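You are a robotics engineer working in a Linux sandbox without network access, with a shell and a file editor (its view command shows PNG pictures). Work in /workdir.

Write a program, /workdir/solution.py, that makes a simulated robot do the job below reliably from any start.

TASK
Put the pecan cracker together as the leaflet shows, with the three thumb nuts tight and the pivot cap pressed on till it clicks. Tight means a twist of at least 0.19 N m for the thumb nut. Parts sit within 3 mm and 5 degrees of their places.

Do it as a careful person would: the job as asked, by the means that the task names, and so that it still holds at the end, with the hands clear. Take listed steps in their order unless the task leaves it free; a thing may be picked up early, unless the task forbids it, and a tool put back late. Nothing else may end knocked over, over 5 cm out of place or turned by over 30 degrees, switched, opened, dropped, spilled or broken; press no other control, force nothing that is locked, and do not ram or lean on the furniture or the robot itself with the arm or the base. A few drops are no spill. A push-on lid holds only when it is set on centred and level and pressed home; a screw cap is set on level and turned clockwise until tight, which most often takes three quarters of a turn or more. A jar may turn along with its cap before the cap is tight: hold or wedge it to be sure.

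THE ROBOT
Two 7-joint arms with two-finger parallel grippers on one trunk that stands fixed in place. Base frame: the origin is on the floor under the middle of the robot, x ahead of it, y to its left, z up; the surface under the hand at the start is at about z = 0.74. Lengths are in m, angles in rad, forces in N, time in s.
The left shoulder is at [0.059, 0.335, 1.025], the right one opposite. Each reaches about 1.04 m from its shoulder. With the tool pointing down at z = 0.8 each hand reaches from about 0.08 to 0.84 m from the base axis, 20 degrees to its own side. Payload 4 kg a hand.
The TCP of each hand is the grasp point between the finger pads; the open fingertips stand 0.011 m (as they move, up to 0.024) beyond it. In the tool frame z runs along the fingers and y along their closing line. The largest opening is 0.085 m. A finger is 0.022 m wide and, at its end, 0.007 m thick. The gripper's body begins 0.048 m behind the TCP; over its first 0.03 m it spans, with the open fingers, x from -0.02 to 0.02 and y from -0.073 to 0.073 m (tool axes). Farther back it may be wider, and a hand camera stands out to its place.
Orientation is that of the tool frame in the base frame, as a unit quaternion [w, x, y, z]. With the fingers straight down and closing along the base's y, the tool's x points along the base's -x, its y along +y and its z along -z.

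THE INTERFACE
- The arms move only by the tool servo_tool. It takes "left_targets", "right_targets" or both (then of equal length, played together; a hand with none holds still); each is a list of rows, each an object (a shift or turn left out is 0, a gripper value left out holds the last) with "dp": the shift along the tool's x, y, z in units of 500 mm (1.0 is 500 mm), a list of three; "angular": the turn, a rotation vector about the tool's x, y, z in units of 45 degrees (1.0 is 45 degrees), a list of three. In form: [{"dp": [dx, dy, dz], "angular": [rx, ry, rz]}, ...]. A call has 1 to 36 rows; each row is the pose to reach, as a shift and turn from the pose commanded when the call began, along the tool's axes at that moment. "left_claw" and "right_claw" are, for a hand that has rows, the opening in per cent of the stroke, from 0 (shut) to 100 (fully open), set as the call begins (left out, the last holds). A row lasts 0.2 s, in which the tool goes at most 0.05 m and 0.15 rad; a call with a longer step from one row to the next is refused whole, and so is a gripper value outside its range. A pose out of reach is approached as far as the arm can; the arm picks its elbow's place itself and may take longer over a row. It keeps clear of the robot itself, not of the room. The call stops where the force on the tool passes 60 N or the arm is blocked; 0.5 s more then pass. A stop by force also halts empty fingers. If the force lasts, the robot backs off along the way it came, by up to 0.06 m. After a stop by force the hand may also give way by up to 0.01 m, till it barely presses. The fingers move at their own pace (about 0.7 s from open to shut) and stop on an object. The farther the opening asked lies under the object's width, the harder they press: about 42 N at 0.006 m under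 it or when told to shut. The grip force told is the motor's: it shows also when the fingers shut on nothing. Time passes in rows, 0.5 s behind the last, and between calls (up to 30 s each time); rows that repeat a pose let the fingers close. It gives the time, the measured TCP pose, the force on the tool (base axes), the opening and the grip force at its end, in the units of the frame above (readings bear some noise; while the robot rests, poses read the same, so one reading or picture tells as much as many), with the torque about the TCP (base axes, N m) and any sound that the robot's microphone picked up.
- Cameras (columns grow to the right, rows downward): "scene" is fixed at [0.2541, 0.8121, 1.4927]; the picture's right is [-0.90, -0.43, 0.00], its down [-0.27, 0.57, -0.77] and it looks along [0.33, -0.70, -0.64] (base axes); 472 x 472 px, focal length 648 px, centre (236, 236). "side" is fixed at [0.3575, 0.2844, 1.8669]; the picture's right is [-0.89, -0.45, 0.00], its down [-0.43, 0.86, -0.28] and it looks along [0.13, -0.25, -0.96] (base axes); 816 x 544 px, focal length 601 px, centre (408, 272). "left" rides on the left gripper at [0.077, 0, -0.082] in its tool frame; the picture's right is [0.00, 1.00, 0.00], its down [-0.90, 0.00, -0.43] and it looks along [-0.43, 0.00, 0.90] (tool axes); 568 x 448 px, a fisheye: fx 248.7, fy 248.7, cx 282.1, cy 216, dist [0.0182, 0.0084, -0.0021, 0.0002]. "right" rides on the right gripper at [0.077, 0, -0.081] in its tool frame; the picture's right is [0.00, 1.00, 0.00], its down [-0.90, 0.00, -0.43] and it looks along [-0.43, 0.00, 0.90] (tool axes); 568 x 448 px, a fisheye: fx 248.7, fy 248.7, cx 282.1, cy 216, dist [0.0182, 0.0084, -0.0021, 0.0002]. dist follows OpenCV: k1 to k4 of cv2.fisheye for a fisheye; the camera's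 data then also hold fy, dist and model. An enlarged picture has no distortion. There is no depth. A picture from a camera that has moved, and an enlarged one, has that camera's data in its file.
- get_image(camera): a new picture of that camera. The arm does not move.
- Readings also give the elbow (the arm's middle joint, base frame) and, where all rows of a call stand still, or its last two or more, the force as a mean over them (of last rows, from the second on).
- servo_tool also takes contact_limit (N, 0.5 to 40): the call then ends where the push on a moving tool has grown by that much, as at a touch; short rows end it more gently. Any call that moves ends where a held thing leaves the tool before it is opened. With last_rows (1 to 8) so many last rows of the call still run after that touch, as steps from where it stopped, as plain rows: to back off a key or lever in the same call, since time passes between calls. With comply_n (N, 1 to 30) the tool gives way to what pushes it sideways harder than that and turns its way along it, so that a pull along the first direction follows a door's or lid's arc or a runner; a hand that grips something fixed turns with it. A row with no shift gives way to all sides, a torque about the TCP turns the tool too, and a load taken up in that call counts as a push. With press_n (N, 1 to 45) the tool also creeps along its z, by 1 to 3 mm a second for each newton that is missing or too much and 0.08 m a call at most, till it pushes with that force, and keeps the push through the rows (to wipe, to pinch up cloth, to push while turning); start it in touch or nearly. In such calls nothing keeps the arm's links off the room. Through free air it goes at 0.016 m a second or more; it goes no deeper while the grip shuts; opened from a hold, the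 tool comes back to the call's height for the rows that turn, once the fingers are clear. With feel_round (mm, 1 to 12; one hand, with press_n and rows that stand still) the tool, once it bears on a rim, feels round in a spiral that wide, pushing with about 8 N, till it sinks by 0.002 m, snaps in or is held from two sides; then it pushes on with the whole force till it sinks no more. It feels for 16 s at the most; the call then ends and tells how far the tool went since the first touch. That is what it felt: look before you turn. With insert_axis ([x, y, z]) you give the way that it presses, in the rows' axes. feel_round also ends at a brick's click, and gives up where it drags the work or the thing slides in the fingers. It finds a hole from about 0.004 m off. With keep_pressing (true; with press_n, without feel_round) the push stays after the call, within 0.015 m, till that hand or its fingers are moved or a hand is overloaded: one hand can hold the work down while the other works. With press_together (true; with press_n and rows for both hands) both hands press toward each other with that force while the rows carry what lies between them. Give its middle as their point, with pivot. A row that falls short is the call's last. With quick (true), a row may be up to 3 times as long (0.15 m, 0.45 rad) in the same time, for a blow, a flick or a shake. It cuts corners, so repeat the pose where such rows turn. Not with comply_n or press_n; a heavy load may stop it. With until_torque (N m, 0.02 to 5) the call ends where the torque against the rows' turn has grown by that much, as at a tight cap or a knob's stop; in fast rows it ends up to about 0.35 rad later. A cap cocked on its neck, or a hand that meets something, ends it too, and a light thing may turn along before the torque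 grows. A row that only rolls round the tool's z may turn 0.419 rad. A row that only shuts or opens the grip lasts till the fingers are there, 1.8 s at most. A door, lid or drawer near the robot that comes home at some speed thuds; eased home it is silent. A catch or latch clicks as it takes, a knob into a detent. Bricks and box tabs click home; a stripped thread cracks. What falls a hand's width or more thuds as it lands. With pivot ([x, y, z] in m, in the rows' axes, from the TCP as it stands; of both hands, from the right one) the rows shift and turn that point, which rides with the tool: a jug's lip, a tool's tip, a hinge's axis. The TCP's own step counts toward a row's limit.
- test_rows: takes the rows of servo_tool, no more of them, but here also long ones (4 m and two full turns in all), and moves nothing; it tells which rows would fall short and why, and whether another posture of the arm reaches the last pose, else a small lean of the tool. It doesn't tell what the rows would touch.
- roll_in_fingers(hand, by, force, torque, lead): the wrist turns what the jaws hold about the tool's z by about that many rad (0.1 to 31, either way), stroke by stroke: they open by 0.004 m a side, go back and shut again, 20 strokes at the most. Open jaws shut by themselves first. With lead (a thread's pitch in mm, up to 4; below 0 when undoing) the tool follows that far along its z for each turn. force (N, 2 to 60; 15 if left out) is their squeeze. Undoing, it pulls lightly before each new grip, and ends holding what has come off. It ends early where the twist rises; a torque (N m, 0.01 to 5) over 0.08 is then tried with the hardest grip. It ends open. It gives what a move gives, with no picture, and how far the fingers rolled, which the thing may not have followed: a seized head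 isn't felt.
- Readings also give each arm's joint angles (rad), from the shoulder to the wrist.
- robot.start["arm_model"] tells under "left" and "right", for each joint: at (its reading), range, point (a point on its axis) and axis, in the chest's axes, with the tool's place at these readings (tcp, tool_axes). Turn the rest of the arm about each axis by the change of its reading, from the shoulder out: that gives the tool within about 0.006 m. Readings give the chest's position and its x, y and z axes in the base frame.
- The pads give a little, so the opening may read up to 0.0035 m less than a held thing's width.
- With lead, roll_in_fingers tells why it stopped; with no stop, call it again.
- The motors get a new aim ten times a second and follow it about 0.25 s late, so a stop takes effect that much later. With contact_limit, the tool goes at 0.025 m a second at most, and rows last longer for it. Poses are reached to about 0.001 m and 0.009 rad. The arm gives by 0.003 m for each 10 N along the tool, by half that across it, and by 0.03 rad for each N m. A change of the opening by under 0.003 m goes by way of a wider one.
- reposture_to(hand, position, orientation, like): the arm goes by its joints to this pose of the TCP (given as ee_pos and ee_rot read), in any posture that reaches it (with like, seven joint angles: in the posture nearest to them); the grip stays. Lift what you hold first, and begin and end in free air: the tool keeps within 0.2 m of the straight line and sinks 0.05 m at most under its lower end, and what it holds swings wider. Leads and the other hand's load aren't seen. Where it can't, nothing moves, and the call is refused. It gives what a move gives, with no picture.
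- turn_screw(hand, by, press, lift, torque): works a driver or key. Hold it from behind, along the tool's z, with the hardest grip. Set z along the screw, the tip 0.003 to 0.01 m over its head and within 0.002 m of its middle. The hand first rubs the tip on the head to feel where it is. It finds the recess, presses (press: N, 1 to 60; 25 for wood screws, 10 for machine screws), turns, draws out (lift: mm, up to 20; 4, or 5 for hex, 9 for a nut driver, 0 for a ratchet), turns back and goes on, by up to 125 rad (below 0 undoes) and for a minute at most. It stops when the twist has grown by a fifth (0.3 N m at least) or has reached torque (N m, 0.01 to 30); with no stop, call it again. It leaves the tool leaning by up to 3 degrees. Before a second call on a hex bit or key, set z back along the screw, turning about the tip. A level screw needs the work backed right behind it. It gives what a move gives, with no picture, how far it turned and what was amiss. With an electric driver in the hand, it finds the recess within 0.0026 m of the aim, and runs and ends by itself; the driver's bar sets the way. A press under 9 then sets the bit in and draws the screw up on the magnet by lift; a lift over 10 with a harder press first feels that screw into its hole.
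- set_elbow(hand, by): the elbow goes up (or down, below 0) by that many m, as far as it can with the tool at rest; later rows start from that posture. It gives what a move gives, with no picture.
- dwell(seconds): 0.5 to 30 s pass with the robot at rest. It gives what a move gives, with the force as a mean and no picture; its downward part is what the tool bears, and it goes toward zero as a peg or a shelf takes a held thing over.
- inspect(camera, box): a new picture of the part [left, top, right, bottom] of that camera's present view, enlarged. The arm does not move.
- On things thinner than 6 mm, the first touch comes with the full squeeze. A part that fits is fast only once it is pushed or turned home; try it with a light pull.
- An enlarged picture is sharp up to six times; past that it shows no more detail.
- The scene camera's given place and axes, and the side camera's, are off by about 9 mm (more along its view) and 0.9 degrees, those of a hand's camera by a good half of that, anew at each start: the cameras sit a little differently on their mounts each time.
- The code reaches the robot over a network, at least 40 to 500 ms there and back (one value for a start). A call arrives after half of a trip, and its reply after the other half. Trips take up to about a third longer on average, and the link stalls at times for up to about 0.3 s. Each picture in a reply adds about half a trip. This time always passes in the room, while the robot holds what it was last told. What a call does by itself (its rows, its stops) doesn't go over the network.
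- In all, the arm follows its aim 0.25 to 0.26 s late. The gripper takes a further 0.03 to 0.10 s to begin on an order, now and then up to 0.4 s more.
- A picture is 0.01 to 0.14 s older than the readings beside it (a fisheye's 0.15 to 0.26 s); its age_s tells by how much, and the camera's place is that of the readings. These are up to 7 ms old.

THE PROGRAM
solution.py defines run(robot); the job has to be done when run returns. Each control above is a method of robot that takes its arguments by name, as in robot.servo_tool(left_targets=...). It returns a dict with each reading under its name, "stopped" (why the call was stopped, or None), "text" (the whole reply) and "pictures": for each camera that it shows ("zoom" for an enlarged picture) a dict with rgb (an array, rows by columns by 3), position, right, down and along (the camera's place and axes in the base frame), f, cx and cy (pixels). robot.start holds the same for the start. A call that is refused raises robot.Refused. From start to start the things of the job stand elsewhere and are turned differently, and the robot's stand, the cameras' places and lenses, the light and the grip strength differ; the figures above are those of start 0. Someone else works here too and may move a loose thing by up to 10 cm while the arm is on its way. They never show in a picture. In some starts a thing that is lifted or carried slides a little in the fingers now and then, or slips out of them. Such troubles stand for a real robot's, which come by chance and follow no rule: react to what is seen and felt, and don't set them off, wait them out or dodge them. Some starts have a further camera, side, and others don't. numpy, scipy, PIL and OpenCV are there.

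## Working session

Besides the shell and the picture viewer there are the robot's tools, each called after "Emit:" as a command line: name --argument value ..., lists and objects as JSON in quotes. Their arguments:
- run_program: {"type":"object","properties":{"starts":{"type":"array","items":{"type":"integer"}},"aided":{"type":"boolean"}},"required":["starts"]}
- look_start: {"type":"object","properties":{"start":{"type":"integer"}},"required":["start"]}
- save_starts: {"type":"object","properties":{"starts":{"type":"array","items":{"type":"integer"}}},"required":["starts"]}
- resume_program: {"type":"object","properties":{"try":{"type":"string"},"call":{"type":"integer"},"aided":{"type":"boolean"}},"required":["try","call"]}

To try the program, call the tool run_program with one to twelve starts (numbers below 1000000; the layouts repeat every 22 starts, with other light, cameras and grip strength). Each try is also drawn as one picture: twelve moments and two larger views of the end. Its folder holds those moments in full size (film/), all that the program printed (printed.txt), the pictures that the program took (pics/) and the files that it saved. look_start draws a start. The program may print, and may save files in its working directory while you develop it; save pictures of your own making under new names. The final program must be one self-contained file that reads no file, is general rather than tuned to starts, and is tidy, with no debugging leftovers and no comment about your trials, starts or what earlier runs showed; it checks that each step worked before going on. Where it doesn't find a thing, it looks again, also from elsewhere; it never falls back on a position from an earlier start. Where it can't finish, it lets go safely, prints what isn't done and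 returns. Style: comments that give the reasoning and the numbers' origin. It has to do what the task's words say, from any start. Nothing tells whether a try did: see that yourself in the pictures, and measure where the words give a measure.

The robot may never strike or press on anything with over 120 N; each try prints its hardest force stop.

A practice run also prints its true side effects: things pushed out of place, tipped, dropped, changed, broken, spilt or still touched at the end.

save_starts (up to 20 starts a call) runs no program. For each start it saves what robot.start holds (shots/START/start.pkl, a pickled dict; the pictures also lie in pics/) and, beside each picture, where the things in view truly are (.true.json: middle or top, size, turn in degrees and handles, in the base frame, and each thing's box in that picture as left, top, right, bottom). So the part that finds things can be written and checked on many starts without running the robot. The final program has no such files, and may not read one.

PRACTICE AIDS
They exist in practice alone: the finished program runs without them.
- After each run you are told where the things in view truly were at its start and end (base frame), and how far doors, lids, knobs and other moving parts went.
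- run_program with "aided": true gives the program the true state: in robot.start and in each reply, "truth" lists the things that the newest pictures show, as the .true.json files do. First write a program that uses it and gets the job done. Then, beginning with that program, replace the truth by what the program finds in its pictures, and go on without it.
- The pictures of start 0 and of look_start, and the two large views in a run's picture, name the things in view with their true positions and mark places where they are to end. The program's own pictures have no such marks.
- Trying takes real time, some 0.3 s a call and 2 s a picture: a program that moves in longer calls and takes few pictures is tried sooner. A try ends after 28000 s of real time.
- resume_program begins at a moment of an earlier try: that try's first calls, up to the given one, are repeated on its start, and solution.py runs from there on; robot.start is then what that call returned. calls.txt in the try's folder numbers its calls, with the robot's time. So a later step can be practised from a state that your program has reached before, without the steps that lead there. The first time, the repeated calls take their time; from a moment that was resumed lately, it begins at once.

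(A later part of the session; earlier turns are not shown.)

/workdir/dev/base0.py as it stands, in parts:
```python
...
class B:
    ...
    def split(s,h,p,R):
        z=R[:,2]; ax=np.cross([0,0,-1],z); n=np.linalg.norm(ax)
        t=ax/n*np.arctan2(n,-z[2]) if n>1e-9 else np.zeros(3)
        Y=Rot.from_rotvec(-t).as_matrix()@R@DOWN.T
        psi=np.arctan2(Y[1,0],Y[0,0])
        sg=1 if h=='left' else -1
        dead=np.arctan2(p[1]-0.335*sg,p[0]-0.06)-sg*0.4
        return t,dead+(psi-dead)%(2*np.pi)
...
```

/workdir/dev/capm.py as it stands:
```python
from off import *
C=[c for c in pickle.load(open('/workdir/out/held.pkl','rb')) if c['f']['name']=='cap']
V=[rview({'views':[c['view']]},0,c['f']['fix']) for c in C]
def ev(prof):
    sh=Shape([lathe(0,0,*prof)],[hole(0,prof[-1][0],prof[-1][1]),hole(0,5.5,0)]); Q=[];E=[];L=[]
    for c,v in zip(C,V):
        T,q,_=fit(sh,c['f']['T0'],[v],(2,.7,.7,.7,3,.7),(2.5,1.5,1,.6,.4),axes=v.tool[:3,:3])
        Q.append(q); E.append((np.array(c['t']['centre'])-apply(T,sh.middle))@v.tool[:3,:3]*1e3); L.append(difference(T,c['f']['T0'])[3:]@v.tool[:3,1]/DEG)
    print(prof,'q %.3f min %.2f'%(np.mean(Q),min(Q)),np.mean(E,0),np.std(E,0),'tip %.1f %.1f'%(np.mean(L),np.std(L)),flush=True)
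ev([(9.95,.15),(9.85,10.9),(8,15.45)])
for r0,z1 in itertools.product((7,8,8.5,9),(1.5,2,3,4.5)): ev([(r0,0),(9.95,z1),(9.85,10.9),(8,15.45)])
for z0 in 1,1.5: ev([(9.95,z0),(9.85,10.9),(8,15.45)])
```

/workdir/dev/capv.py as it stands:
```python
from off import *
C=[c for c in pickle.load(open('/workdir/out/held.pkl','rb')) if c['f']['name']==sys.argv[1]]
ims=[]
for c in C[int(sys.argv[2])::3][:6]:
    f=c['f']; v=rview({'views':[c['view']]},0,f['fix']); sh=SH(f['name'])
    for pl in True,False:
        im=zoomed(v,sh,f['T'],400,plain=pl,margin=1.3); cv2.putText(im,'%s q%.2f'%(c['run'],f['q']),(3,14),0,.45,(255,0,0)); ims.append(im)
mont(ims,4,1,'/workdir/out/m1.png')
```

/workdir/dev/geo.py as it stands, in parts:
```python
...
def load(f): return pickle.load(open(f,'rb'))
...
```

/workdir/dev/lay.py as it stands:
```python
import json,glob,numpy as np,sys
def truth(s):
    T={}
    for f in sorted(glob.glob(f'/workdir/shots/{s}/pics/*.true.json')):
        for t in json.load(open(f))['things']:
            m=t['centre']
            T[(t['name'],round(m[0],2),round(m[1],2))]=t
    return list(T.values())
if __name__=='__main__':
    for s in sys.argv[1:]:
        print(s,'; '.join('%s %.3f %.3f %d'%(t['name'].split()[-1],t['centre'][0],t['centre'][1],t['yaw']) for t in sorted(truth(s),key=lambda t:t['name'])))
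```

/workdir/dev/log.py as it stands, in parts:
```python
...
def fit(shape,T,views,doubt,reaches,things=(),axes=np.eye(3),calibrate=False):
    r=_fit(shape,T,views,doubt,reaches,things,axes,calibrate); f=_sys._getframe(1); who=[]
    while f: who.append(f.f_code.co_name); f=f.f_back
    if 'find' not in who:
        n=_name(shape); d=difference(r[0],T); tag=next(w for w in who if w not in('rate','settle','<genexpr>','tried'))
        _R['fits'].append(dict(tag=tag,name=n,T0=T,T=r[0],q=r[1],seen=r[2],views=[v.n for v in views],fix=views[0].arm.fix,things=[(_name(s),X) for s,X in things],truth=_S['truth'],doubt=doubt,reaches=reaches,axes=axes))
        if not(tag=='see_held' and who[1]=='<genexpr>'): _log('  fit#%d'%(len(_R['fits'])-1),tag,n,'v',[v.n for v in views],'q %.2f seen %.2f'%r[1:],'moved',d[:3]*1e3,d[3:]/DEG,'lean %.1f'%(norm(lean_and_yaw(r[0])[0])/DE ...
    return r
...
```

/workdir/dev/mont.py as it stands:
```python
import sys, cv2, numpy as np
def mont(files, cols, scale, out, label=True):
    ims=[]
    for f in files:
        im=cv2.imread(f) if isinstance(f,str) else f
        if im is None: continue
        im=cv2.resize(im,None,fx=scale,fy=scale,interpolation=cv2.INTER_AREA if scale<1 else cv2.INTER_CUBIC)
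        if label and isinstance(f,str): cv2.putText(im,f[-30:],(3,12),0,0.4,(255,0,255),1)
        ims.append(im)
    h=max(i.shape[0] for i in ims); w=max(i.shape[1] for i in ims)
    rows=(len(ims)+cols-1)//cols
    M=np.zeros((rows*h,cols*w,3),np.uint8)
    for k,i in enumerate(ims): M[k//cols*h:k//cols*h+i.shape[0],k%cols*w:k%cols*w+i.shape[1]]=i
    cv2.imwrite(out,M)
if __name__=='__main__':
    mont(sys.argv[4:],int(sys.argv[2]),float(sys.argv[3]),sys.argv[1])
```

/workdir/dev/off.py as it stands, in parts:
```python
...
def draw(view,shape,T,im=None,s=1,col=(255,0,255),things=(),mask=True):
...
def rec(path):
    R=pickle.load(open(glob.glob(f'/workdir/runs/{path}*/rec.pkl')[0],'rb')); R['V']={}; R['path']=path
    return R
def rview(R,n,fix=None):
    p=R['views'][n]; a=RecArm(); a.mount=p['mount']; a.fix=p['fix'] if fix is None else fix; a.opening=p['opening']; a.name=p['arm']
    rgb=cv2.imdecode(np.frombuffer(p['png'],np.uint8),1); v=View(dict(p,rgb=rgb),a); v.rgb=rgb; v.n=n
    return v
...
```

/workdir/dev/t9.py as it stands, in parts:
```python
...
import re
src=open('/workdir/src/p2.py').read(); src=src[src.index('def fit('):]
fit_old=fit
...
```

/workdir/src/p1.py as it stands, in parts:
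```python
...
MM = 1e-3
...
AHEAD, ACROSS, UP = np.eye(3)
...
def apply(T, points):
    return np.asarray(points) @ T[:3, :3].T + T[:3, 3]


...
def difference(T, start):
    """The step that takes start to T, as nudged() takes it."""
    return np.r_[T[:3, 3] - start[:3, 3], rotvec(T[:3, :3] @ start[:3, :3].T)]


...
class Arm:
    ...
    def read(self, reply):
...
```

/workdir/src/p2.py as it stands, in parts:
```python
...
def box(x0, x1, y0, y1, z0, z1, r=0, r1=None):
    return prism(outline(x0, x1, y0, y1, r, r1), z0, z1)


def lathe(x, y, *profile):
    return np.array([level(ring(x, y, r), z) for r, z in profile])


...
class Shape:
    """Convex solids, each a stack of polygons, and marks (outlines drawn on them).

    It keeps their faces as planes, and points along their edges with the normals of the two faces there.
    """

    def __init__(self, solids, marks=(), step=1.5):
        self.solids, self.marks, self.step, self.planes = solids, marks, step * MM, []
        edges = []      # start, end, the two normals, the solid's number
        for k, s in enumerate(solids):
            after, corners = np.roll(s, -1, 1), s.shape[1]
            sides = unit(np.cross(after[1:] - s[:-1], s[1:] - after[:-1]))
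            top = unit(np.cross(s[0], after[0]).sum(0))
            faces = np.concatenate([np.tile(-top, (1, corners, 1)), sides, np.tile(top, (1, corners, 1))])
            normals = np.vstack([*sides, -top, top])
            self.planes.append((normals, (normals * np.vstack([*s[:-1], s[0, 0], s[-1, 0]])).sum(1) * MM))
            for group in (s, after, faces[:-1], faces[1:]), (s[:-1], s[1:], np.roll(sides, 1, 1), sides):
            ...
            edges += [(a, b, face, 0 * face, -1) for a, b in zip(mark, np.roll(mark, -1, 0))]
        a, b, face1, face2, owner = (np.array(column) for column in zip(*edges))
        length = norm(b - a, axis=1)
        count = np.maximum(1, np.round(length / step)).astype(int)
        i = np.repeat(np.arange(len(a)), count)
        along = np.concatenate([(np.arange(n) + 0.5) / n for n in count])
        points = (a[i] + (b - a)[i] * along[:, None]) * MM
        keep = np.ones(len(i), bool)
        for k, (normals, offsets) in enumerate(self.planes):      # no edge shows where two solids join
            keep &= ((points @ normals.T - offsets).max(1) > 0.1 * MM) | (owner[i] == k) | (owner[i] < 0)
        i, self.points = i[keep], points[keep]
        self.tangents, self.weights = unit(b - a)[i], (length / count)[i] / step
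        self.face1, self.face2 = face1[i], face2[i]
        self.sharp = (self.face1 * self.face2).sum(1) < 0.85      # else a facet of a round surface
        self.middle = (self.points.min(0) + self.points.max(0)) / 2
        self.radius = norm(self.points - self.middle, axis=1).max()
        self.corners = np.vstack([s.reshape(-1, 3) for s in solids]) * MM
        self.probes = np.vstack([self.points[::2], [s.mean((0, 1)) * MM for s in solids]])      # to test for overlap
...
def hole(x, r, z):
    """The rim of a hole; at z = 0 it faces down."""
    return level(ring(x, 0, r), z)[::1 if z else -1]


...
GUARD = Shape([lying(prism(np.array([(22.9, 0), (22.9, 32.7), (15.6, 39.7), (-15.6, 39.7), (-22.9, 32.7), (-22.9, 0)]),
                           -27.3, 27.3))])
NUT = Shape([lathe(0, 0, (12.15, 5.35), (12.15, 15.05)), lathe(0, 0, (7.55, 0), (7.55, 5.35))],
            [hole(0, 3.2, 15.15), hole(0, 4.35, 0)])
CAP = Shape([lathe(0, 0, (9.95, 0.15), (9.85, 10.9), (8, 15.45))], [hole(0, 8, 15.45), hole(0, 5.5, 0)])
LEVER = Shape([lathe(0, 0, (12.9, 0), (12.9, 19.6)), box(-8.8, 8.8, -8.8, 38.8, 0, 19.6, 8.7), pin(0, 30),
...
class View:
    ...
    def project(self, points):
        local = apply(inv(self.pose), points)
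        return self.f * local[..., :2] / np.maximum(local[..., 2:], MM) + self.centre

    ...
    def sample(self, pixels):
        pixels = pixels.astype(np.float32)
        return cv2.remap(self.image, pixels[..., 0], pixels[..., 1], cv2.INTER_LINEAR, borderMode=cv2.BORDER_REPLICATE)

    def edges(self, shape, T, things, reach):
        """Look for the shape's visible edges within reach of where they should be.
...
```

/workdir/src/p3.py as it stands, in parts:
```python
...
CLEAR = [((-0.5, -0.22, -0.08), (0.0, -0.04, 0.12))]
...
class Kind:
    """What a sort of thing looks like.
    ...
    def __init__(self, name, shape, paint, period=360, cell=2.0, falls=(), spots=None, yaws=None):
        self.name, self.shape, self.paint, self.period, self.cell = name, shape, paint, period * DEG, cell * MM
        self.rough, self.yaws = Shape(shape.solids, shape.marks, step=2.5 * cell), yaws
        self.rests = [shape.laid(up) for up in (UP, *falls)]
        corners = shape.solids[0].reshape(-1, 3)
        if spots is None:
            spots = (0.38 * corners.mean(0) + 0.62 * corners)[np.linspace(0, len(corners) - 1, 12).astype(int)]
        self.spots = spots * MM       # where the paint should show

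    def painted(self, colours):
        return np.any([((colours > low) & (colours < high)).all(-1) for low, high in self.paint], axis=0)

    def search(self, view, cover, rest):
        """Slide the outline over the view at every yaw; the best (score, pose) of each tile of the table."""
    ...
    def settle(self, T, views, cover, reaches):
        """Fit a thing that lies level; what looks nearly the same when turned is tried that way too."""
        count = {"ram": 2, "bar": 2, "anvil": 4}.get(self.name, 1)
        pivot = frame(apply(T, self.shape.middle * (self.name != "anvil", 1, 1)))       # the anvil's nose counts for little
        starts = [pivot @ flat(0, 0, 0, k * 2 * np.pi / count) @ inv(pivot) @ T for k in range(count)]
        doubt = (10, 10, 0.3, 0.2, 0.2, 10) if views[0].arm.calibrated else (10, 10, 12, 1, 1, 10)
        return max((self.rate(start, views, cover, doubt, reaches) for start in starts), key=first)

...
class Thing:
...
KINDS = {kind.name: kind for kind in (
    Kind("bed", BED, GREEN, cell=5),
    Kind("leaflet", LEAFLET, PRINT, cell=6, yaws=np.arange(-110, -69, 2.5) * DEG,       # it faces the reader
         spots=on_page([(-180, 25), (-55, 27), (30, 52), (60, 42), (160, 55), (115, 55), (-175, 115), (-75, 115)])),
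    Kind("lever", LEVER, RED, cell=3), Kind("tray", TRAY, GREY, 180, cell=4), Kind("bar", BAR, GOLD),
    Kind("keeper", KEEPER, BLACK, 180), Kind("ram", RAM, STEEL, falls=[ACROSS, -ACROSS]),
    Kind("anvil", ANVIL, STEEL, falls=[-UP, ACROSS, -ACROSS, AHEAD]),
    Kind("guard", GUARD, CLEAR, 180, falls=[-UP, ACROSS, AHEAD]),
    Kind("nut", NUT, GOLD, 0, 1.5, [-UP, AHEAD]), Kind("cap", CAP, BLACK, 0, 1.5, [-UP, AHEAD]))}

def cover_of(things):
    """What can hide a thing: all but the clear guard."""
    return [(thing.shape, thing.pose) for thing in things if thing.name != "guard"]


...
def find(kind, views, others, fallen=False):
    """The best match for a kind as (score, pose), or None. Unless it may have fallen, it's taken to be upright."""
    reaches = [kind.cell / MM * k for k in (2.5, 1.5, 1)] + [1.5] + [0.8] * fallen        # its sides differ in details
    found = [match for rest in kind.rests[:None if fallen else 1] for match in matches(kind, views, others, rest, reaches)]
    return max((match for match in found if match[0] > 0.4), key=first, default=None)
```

```bash
cd /workdir/dev && cat > capm2.py <<'EOF'
src=open('capm.py').read().split("ev([(9.95,.15)")[0]; exec(src)
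P=list(itertools.product((15.45,15.7,16),(7.8,8),(11,12)))
for top,r,z2 in P[int(sys.argv[1])::2]: ev([(8.4,0),(10,3),(10,z2),(r,top)])
EOF
(OMP_NUM_THREADS=1 python capm2.py 0 & OMP_NUM_THREADS=1 python capm2.py 1; wait); cat t5.py; ls
```

```text
[(8.4, 0), (10, 3), (10, 11), (7.8, 15.45)] q 0.941 min 0.86 [-0.78  0.04 -0.54] [0.83 0.4  0.73] tip -0.4 0.5
[(8.4, 0), (10, 3), (10, 12), (7.8, 15.45)] q 0.937 min 0.85 [-0.77  0.04 -0.57] [0.83 0.41 0.73] tip -0.3 0.5
[(8.4, 0), (10, 3), (10, 11), (8, 15.45)] q 0.942 min 0.84 [-0.64  0.04 -0.83] [0.81 0.38 0.69] tip 0.7 0.6
[(8.4, 0), (10, 3), (10, 12), (8, 15.45)] q 0.941 min 0.86 [-0.62  0.04 -0.87] [0.81 0.38 0.69] tip 0.8 0.7
[(8.4, 0), (10, 3), (10, 11), (7.8, 15.7)] q 0.934 min 0.83 [-0.82  0.03 -0.56] [0.8  0.41 0.73] tip -0.5 0.5
[(8.4, 0), (10, 3), (10, 12), (7.8, 15.7)] q 0.931 min 0.82 [-0.81  0.03 -0.6 ] [0.8  0.41 0.73] tip -0.4 0.5
[(8.4, 0), (10, 3), (10, 11), (8, 15.7)] q 0.933 min 0.81 [-0.67  0.04 -0.87] [0.78 0.38 0.7 ] tip 0.5 0.5
[(8.4, 0), (10, 3), (10, 12), (8, 15.7)] q 0.931 min 0.80 [-0.66  0.03 -0.91] [0.78 0.38 0.7 ] tip 0.6 0.6
[(8.4, 0), (10, 3), (10, 11), (7.8, 16)] q 0.917 min 0.80 [-0.89  0.03 -0.58] [0.75 0.41 0.71] tip -0.8 0.5
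[(8.4, 0), (10, 3), (10, 12), (7.8, 16)] q 0.917 min 0.79 [-0.88  0.03 -0.63] [0.75 0.41 0.7 ] tip -0.7 0.5
[(8.4, 0), (10, 3), (10, 11), (8, 16)] q 0.902 min 0.76 [-0.77  0.03 -0.85] [0.75 0.38 0.69] tip 0.3 0.6
[(8.4, 0), (10, 3), (10, 12), (8, 16)] q 0.903 min 0.76 [-0.77  0.03 -0.88] [0.76 0.38 0.69] tip 0.4 0.6
from off import *
for n in map(int,sys.argv[1:]):
    arms,V=csurvey(n); t0=time.time(); TR=tposes(n); things=[]; o='%d'%n
    fx={k:a.fix for k,a in arms.items()}
    for a in arms.values(): a.fix=np.eye(4)
    f=[find(KINDS['bed'],[v],[]) for v in V[:6]]; b=max(filter(None,f),key=first,default=None)
    T=[T for k,T in TR if k=='bed'][0]; o+=' raw %s %s'%([round(x[0],2) for x in f if x],(difference(b[1],T)[[0,1,5]]*[1e3,1e3,57]).round() if b else None)
    for k,a in arms.items(): a.fix=fx[k]
    things=[Thing(KINDS['bed'],T)]
    for name in ['leaflet','lever','tray','bar','keeper','ram','anvil','guard','nut','nut','nut','cap']:
        k=KINDS[name]
        b=find(k,V[:6],things)
        if b is None: o+=' %s:NONE'%name; continue
        things.append(Thing(k,b[1]))
        if name=="leaflet": o+=' leaf %.2f'%b[0]; continue
        e=min([difference(b[1],T) for kk,T in TR if kk==name] or [np.ones(6)],key=lambda d:norm(d[:2]))
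        ey=wrap(e[5]*2*np.pi/k.period)*k.period/2/np.pi if k.period else 0
        bad=norm(e[:3])>0.004 or abs(ey)>4*DEG
        o+=' %s %.2f%s'%(name[:3],b[0],' BAD%s'%np.r_[e[:3]*1e3,ey/DEG].round() if bad else '')
    print(o,'t=%.0f'%(time.time()-t0),flush=True)
base0.py
capm.py
capm2.py
capv.py
carry.py
em.py
exp1.py
geo.py
held.py
held2.py
held3.py
lay.py
lg.sh
log.py
mont.py
off.py
pk.py
reach.py
rect.py
refine.py
resume.py
run_a.py
run_s.py
slide.py
sum.py
sv.py
t1.py
t10.py
t2.py
t3.py
t4.py
t5.py
t6.py
t7.py
t8.py
t9.py
```

```bash
cd /workdir && python - <<'EOF'
import re
p='src/p2.py'; s=open(p).read()
old="CAP = Shape([lathe(0, 0, (9.95, 0.15), (9.85, 10.9), (8, 15.45))], [hole(0, 8, 15.45), hole(0, 5.5, 0)])"
new="CAP = Shape([lathe(0, 0, (8.4, 0), (10, 3), (10, 11), (7.9, 15.45))], [hole(0, 7.9, 15.45), hole(0, 5.5, 0)])"
assert old in s; open(p,'w').write(s.replace(old,new))
EOF
cd dev; python capv.py guard 0
```

```text
(no output)
```

View /workdir/out/m1.png

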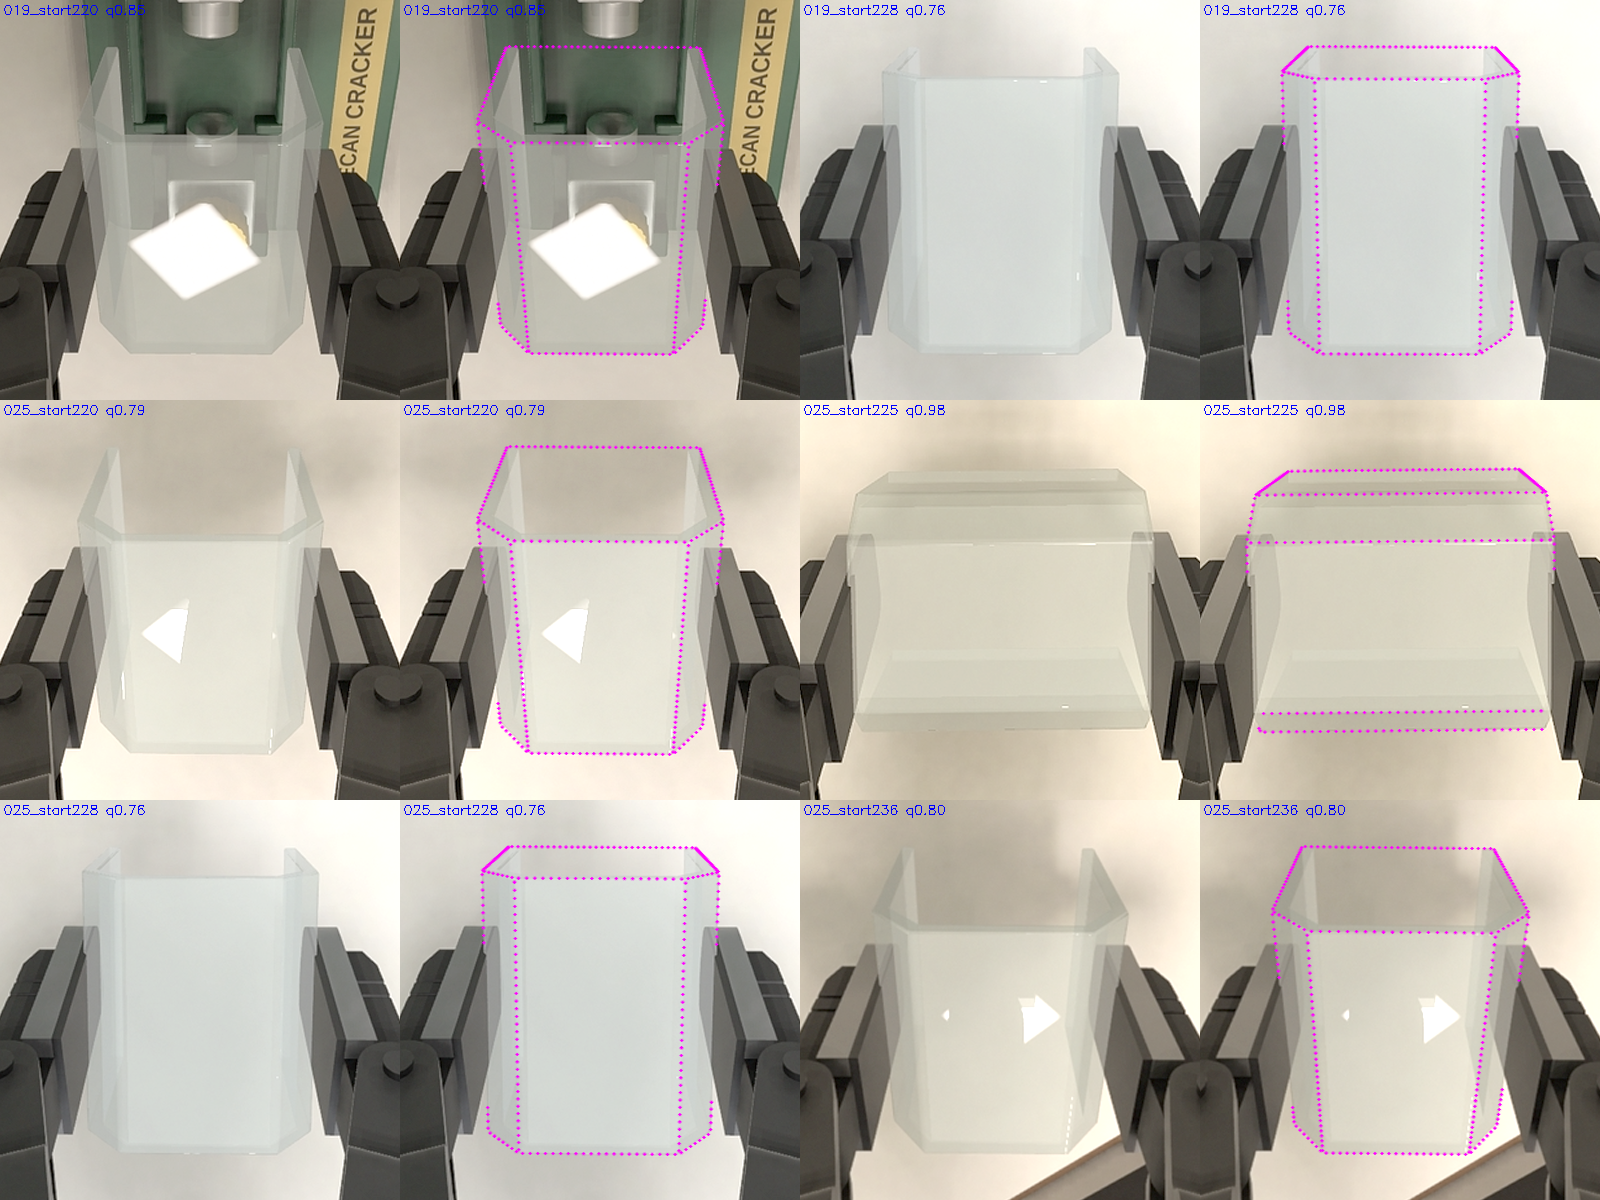

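```bash
cd /workdir && cp -r src out/src_025 && python - <<'EOF'
def sub(p,old,new):
    s=open(p).read(); assert s.count(old)==1,(old,s.count(old)); open(p,'w').write(s.replace(old,new))
sub('src/p2.py','''    It keeps their faces as planes, and points along their edges with the normals of the two faces there.
    """

    def __init__(self, solids, marks=(), step=1.5):
        self.solids, self.marks, self.step, self.planes = solids, marks, step * MM, []''','''    It keeps their faces as planes, and points along their edges with the normals of the two faces there.
    Within a hollow (a shape too) there are no edges.
    """

    def __init__(self, solids, marks=(), hollow=None, step=1.5):
        self.solids, self.marks, self.hollow, self.step, self.planes = solids, marks, hollow, step * MM, []''')
sub('src/p2.py','''        for k, (normals, offsets) in enumerate(self.planes):      # no edge shows where two solids join
''','''        for k, (normals, offsets) in enumerate(self.planes + (hollow.planes if hollow else [])):      # nor where solids join
''')
sub('src/p2.py','''                           -27.3, 27.3))])''','''                           -27.3, 27.3))], hollow=Shape([box(-30, 30, -20, 20, -1, 30)]))''')
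sub('src/p3.py','Shape(shape.solids, shape.marks, step=2.5 * cell)','Shape(shape.solids, shape.marks, shape.hollow, 2.5 * cell)')
EOF
cd dev; cat > t11.py <<'EOF'
# guard: compare solid and hollow models on recorded close looks and surveys
from off import *
G=KINDS['guard']; S=Kind('guard',Shape(GUARD.solids),CLEAR,180,falls=[-UP,ACROSS,AHEAD])
for d in sorted(glob.glob('/workdir/runs/025*/rec.pkl'))[int(sys.argv[1])::2]:
    R=pickle.load(open(d,'rb')); seen=set()
    for f in R['fits']:
        if f['name']=='guard' and f['tag']=='see_loose' and f['views'][0] not in seen:
            seen.add(f['views'][0]); v=rview(R,f['views'][0],f['fix']); t=[t for t in f['truth'] if 'guard' in t['name']]
            oth=[Thing(KINDS[n],X) for n,X in f['things']]
            o=d.split('/')[-2]+' v%d true %s'%(v.n,[(x['centre'],x['tilt'],x['foot_top_z']) for x in t])
            for K in S,G:
                r=find(K,[v],oth,True); s=K.settle(f['T0'],[v],cover_of(oth),(6,4,2,1,.6))
                o+=' | settle %.2f up%s find %s'%(s[0],f['T0'][2,:3].round().astype(int),r and '%.2f %s up%s'%(r[0],(apply(r[1],K.shape.middle)*1e3).round(),r[1][2,:3].round().astype(int)))
            print(o,flush=True)
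EOF
(OMP_NUM_THREADS=1 python t11.py 0 > ../out/a.txt & OMP_NUM_THREADS=1 python t11.py 1 > ../out/b.txt; wait); cat ../out/a.txt ../out/b.txt
```

```text
025_start220 v124 true [([0.674, 0.396, 0.76], 0, [0.74, 0.78])] | settle 0.84 up[0 0 1] find 0.84 [673. 397. 760.] up[0 0 1] | settle 0.98 up[0 0 1] find 0.98 [673. 397. 760.] up[0 0 1]
025_start220 v126 true [([0.4, 0.0, 0.76], 0, [0.74, 0.78])] | settle 0.85 up[0 0 1] find 0.85 [399.   1. 760.] up[0 0 1] | settle 0.99 up[0 0 1] find 0.99 [399.   1. 760.] up[0 0 1]
025_start220 v135 true [([0.4, -0.001, 0.767], 90, [0.74, 0.795])] | settle 0.05 up[0 0 1] find None | settle 0.06 up[0 0 1] find None
025_start220 v150 true [([0.4, -0.001, 0.767], 90, [0.74, 0.795])] | settle 0.02 up[0 0 1] find None | settle 0.02 up[0 0 1] find None
025_start220 v158 true [([0.4, -0.001, 0.767], 90, [0.74, 0.795])] | settle 0.50 up[1 0 0] find None | settle 0.60 up[1 0 0] find None
025_start220 v160 true [([0.4, -0.001, 0.76], 0, [0.74, 0.78])] | settle 0.83 up[0 0 1] find 0.53 [388.  12. 760.] up[0 0 1] | settle 0.96 up[0 0 1] find 0.52 [389.   2. 763.] up[0 1 0]
025_start228 v93 true [([0.738, -0.047, 0.76], 0, [0.74, 0.78])] | settle 0.82 up[0 0 1] find 0.83 [738. -48. 760.] up[0 0 1] | settle 0.96 up[0 0 1] find 0.97 [738. -48. 760.] up[0 0 1]
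025_start228 v124 true [([0.4, 0.032, 0.76], 0, [0.74, 0.78])] | settle 0.74 up[0 0 1] find 0.74 [400.  31. 760.] up[0 0 1] | settle 0.86 up[0 0 1] find 0.86 [400.  31. 760.] up[0 0 1]
025_start228 v126 true [([0.431, 0.031, 0.767], 90, [0.74, 0.795])] | settle 0.84 up[1 0 0] find 0.84 [430.  31. 767.] up[1 0 0] | settle 0.98 up[1 0 0] find 0.97 [430.  31. 767.] up[1 0 0]
025_start228 v135 true [([0.37, 0.119, 0.76], 180, [0.74, 0.78])] | settle 0.84 up[ 0  0 -1] find 0.85 [369. 120. 760.] up[ 0  0 -1] | settle 0.99 up[ 0  0 -1] find 0.99 [369. 120. 760.] up[ 0  0 -1]
025_start228 v137 true [([0.4, 0.03, 0.767], 90, [0.74, 0.795])] | settle 0.51 up[1 0 0] find None | settle 0.63 up[1 0 0] find None
025_start228 v139 true [([0.399, 0.029, 0.76], 0, [0.74, 0.78])] | settle 0.81 up[0 0 1] find 0.43 [391.  23. 763.] up[0 1 0] | settle 0.94 up[0 0 1] find 0.52 [390.  36. 763.] up[0 1 0]
025_start237 v156 true [([0.698, 0.205, 0.76], 0, [0.74, 0.78])] | settle 0.86 up[0 0 1] find 0.86 [698. 206. 760.] up[0 0 1] | settle 0.99 up[0 0 1] find 0.99 [698. 206. 760.] up[0 0 1]
025_start237 v158 true [([0.461, -0.06, 0.76], 0, [0.74, 0.78])] | settle 1.00 up[0 0 1] find 1.00 [462. -60. 760.] up[0 0 1] | settle 1.00 up[0 0 1] find 1.00 [462. -60. 760.] up[0 0 1]
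025_start237 v167 true [([0.49, -0.03, 0.763], 90, [0.74, 0.786])] | settle 0.99 up[0 1 0] find 0.99 [490. -29. 763.] up[0 1 0] | settle 0.99 up[0 1 0] find 0.99 [490. -29. 763.] up[0 1 0]
025_start237 v169 true [([0.46, -0.061, 0.76], 0, [0.74, 0.78])] | settle 0.80 up[0 0 1] find 0.80 [460. -60. 760.] up[0 0 1] | settle 0.93 up[0 0 1] find 0.93 [460. -60. 760.] up[0 0 1]
025_start225 v105 true [([0.885, 0.334, 0.76], 0, [0.74, 0.78])] | settle 0.92 up[0 0 1] find 0.91 [884. 335. 760.] up[0 0 1] | settle 0.92 up[0 0 1] find 0.91 [884. 335. 760.] up[0 0 1]
025_start225 v107 true [([0.4, 0.0, 0.76], 0, [0.74, 0.78])] | settle 1.00 up[0 0 1] find 1.00 [400.   1. 760.] up[0 0 1] | settle 1.00 up[0 0 1] find 1.00 [400.   1. 760.] up[0 0 1]
025_start225 v116 true [([0.4, 0.0, 0.763], 90, [0.74, 0.786])] | settle 0.99 up[0 1 0] find 0.99 [401.   2. 763.] up[0 1 0] | settle 0.99 up[0 1 0] find 0.99 [401.   2. 763.] up[0 1 0]
025_start225 v118 true [([0.399, 0.001, 0.76], 0, [0.74, 0.78])] | settle 0.84 up[0 0 1] find 0.83 [398.   1. 760.] up[0 0 1] | settle 0.96 up[0 0 1] find 0.95 [398.   1. 760.] up[0 0 1]
025_start236 v127 true [([0.727, 0.111, 0.76], 0, [0.74, 0.78])] | settle 0.84 up[0 0 1] find 0.84 [728. 110. 760.] up[0 0 1] | settle 0.94 up[0 0 1] find 0.95 [728. 110. 760.] up[0 0 1]
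025_start236 v129 true [([0.4, -0.001, 0.76], 0, [0.74, 0.78])] | settle 0.81 up[0 0 1] find 0.81 [399.  -1. 760.] up[0 0 1] | settle 0.95 up[0 0 1] find 0.95 [399.  -1. 760.] up[0 0 1]
025_start236 v131 true [([0.4, 0.0, 0.767], 90, [0.74, 0.795])] | settle 0.85 up[1 0 0] find 0.85 [399.  -1. 767.] up[1 0 0] | settle 0.99 up[1 0 0] find 0.99 [399.  -1. 767.] up[1 0 0]
025_start236 v140 true [([0.399, 0.0, 0.76], 180, [0.74, 0.78])] | settle 0.85 up[ 0  0 -1] find 0.85 [399.   2. 760.] up[ 0  0 -1] | settle 0.99 up[ 0  0 -1] find 0.99 [399.   2. 760.] up[ 0  0 -1]
025_start236 v142 true [([0.4, 0.0, 0.767], 90, [0.74, 0.795])] | settle 0.53 up[1 0 0] find 0.53 [400.  -1. 767.] up[1 0 0] | settle 0.62 up[1 0 0] find 0.62 [400.  -1. 767.] up[1 0 0]
025_start236 v144 true [([0.399, 0.0, 0.76], 0, [0.74, 0.78])] | settle 0.83 up[0 0 1] find 0.83 [399.   0. 760.] up[0 0 1] | settle 0.97 up[0 0 1] find 0.97 [399.   0. 760.] up[0 0 1]
025_start241 v138 true [([0.578, 0.286, 0.76], 0, [0.74, 0.78])] | settle 0.85 up[0 0 1] find 0.84 [579. 286. 760.] up[0 0 1] | settle 0.98 up[0 0 1] find 0.97 [579. 286. 760.] up[0 0 1]
025_start241 v147 true [([0.341, 0.119, 0.76], 0, [0.74, 0.78])] | settle 0.84 up[0 0 1] find 0.84 [342. 119. 760.] up[0 0 1] | settle 0.97 up[0 0 1] find 0.97 [342. 119. 760.] up[0 0 1]
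```

```bash
cd /workdir/dev; cat > t12.py <<'EOF'
from off import *
R=rec('025_start220'); G=KINDS['guard']
f158=[f for f in R['fits'] if f['name']=='guard' and f['views']==[158]][0]; T=f158['T']
ims=[]
for n in 135,150,158,160:
    f=[f for f in R['fits'] if f['name']=='guard' and f['views']==[n]][0]; v=rview(R,n,f['fix'])
    X=T if n<160 else f['T']
    s,X=G.settle(X,[v],[],(4,2,1,.6)); q=fit(GUARD,X,[v],(1,1,1,1,1,1),(.6,))[1]
    print(n,s,q,G.painted(v.sample(v.project(apply(X,G.spots))[None])[0]).mean(), v.image.shape)
    im=draw(v,GUARD,X,s=1); ims.append(cv2.resize(im,(500,500)))
    if n in(135,160):
        for rest in G.rests: print('  rest',rest[2,:3].round(),[(round(float(c[0]),2),(apply(c[1],GUARD.middle)*1e3).round()[:2]) for c in sorted(G.search(v,[],rest),key=first,reverse=True)[:3]])
mont(ims,4,1,'/workdir/out/m1.png')
EOF
python t12.py
```

```text
135 0.0 0.0 0.0 (568, 568, 3)
  rest [0. 0. 1.] []
  rest [ 0.  0. -1.] []
  rest [0. 1. 0.] []
  rest [1. 0. 0.] []
150 0.0 0.0 0.0 (568, 568, 3)
158 0.6086267142070266 0.9849880782627025 0.3333333333333333 (568, 568, 3)
160 0.9704083271274923 0.9624985705205874 0.8333333333333334 (568, 568, 3)
  rest [0. 0. 1.] [(0.62, array([396.,   1.])), (0.42, array([390.,   5.])), (0.28, array([386.,  15.]))]
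  rest [ 0.  0. -1.] [(0.47, array([396.,   9.])), (0.46, array([394.,  13.])), (0.3, array([390.,  15.]))]
  rest [0. 1. 0.] [(0.46, array([396.,  -1.])), (0.43, array([392.,   5.])), (0.36, array([390.,  15.]))]
  rest [1. 0. 0.] [(0.44, array([400.,  -1.])), (0.36, array([394.,   7.])), (0.26, array([394.,  15.]))]
```

View /workdir/out/m1.png

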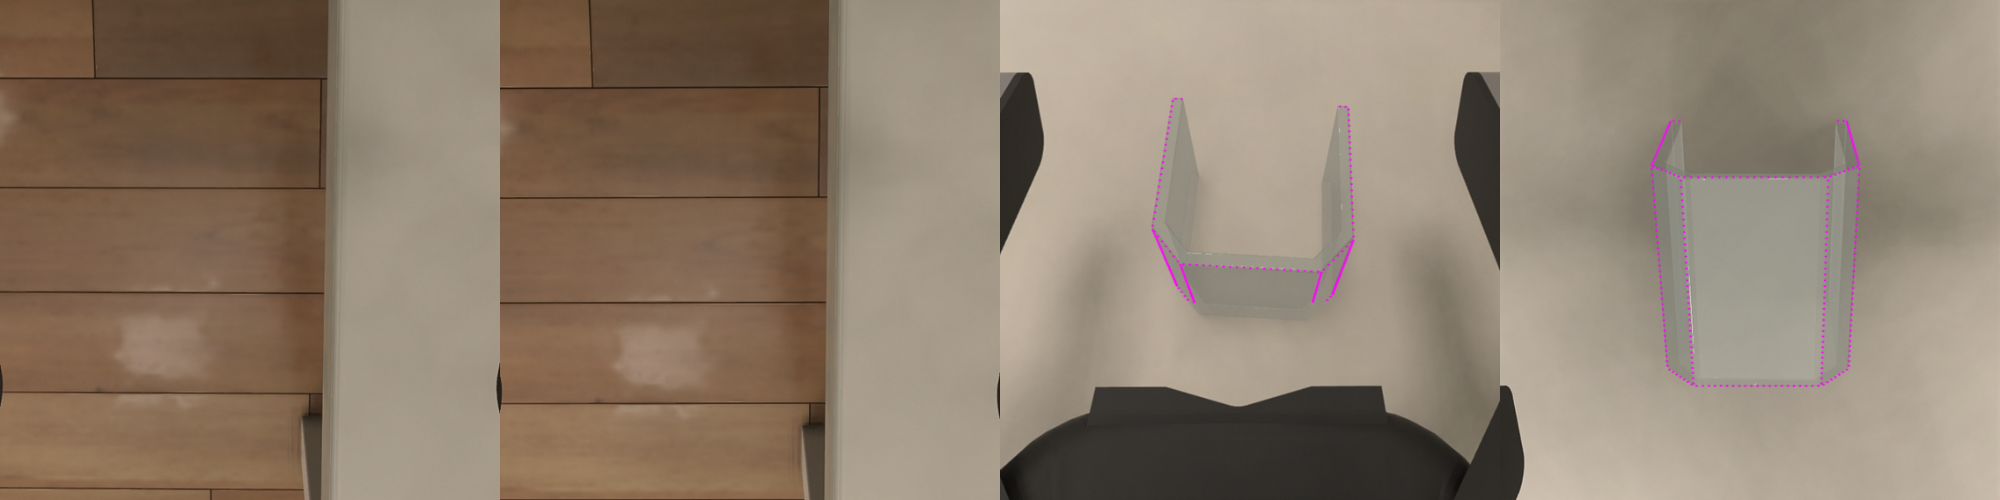

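```bash
cd /workdir && python - <<'EOF'
def sub(p,old,new):
    s=open(p).read(); assert s.count(old)==1,(old,s.count(old)); open(p,'w').write(s.replace(old,new))
sub('src/p3.py','''    Kind("guard", GUARD, CLEAR, 180, falls=[-UP, ACROSS, AHEAD]),
''','''    Kind("guard", GUARD, CLEAR, 180, falls=[-UP, ACROSS, AHEAD],
         spots=np.array([(x, s * y, z) for x in (-12, 12) for s in (1, -1) for y, z in ((20, 12), (20, 25), (8, 37))])),
''')
EOF
cd dev; sed -i 's/for K in S,G:/for K in G,:/' t11.py; (OMP_NUM_THREADS=1 python t11.py 0 > ../out/a.txt & OMP_NUM_THREADS=1 python t11.py 1 > ../out/b.txt; wait); cat ../out/a.txt ../out/b.txt | cut -c5-; python - <<'EOF'
from off import *
R=rec('025_start220'); G=KINDS['guard']
f=[f for f in R['fits'] if f['name']=='guard' and f['views']==[160]][0]; v=rview(R,160,f['fix'])
for s,T,e in sorted(G.search(v,[],G.rests[0]),key=first,reverse=True)[:3]:
    r=G.settle(T,[v],[],(5,3,2,1.5,.8)); print(s,difference(T,f['T'])*[1e3,1e3,1e3,57,57,57],r[0],difference(r[1],f['T'])*[1e3,1e3,1e3,57,57,57])
EOF
```

```text
start220 v124 true [([0.674, 0.396, 0.76], 0, [0.74, 0.78])] | settle 0.98 up[0 0 1] find 0.98 [673. 397. 760.] up[0 0 1]
start220 v126 true [([0.4, 0.0, 0.76], 0, [0.74, 0.78])] | settle 0.99 up[0 0 1] find 0.99 [399.   1. 760.] up[0 0 1]
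start220 v135 true [([0.4, -0.001, 0.767], 90, [0.74, 0.795])] | settle 0.06 up[0 0 1] find None
start220 v150 true [([0.4, -0.001, 0.767], 90, [0.74, 0.795])] | settle 0.02 up[0 0 1] find None
start220 v158 true [([0.4, -0.001, 0.767], 90, [0.74, 0.795])] | settle 0.95 up[1 0 0] find 0.43 [398.   2. 767.] up[1 0 0]
start220 v160 true [([0.4, -0.001, 0.76], 0, [0.74, 0.78])] | settle 0.96 up[0 0 1] find 0.56 [399.  -3. 763.] up[0 1 0]
start228 v93 true [([0.738, -0.047, 0.76], 0, [0.74, 0.78])] | settle 0.96 up[0 0 1] find 0.97 [738. -48. 760.] up[0 0 1]
start228 v124 true [([0.4, 0.032, 0.76], 0, [0.74, 0.78])] | settle 0.86 up[0 0 1] find 0.86 [400.  31. 760.] up[0 0 1]
start228 v126 true [([0.431, 0.031, 0.767], 90, [0.74, 0.795])] | settle 0.98 up[1 0 0] find 0.97 [430.  31. 767.] up[1 0 0]
start228 v135 true [([0.37, 0.119, 0.76], 180, [0.74, 0.78])] | settle 0.99 up[ 0  0 -1] find 0.99 [369. 120. 760.] up[ 0  0 -1]
start228 v137 true [([0.4, 0.03, 0.767], 90, [0.74, 0.795])] | settle 0.99 up[1 0 0] find 0.99 [400.  29. 767.] up[1 0 0]
start228 v139 true [([0.399, 0.029, 0.76], 0, [0.74, 0.78])] | settle 0.94 up[0 0 1] find 0.52 [390.  36. 763.] up[0 1 0]
start237 v156 true [([0.698, 0.205, 0.76], 0, [0.74, 0.78])] | settle 0.99 up[0 0 1] find 0.99 [698. 206. 760.] up[0 0 1]
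start237 v158 true [([0.461, -0.06, 0.76], 0, [0.74, 0.78])] | settle 1.00 up[0 0 1] find 1.00 [462. -60. 760.] up[0 0 1]
start237 v167 true [([0.49, -0.03, 0.763], 90, [0.74, 0.786])] | settle 0.99 up[0 1 0] find 0.99 [490. -29. 763.] up[0 1 0]
start237 v169 true [([0.46, -0.061, 0.76], 0, [0.74, 0.78])] | settle 0.93 up[0 0 1] find 0.93 [460. -60. 760.] up[0 0 1]
start225 v105 true [([0.885, 0.334, 0.76], 0, [0.74, 0.78])] | settle 0.92 up[0 0 1] find 0.91 [884. 335. 760.] up[0 0 1]
start225 v107 true [([0.4, 0.0, 0.76], 0, [0.74, 0.78])] | settle 0.97 up[0 0 1] find 0.97 [400.   1. 760.] up[0 0 1]
start225 v116 true [([0.4, 0.0, 0.763], 90, [0.74, 0.786])] | settle 0.99 up[0 1 0] find 0.99 [401.   2. 763.] up[0 1 0]
start225 v118 true [([0.399, 0.001, 0.76], 0, [0.74, 0.78])] | settle 0.96 up[0 0 1] find 0.95 [398.   1. 760.] up[0 0 1]
start236 v127 true [([0.727, 0.111, 0.76], 0, [0.74, 0.78])] | settle 0.94 up[0 0 1] find 0.95 [728. 110. 760.] up[0 0 1]
start236 v129 true [([0.4, -0.001, 0.76], 0, [0.74, 0.78])] | settle 0.98 up[0 0 1] find 0.98 [399.  -1. 760.] up[0 0 1]
start236 v131 true [([0.4, 0.0, 0.767], 90, [0.74, 0.795])] | settle 0.99 up[1 0 0] find 0.99 [399.  -1. 767.] up[1 0 0]
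start236 v140 true [([0.399, 0.0, 0.76], 180, [0.74, 0.78])] | settle 0.99 up[ 0  0 -1] find 0.99 [399.   2. 760.] up[ 0  0 -1]
start236 v142 true [([0.4, 0.0, 0.767], 90, [0.74, 0.795])] | settle 0.98 up[1 0 0] find 0.98 [400.  -1. 767.] up[1 0 0]
start236 v144 true [([0.399, 0.0, 0.76], 0, [0.74, 0.78])] | settle 0.97 up[0 0 1] find 0.97 [399.   0. 760.] up[0 0 1]
start241 v138 true [([0.578, 0.286, 0.76], 0, [0.74, 0.78])] | settle 0.98 up[0 0 1] find 0.97 [579. 286. 760.] up[0 0 1]
start241 v147 true [([0.341, 0.119, 0.76], 0, [0.74, 0.78])] | settle 0.97 up[0 0 1] find 0.97 [342. 119. 760.] up[0 0 1]
0.6214231707463472 [-3.25  0.33  0.12 -0.01  0.02 -3.18] 0.40637128005826617 [-1.03 -0.93  0.14  0.    0.03 -4.91]
0.41609571214101243 [ -9.25   4.33   0.12   0.01   0.02 -92.72] 0.4010833011524121 [-11.04   3.48   0.07   0.01   0.04 -89.63]
0.3286815865091785 [-13.25  14.33   0.12  -0.01   0.02  -3.18] 0.39866221322408407 [-13.24  13.73   0.13   0.01   0.01  -0.5 ]
```

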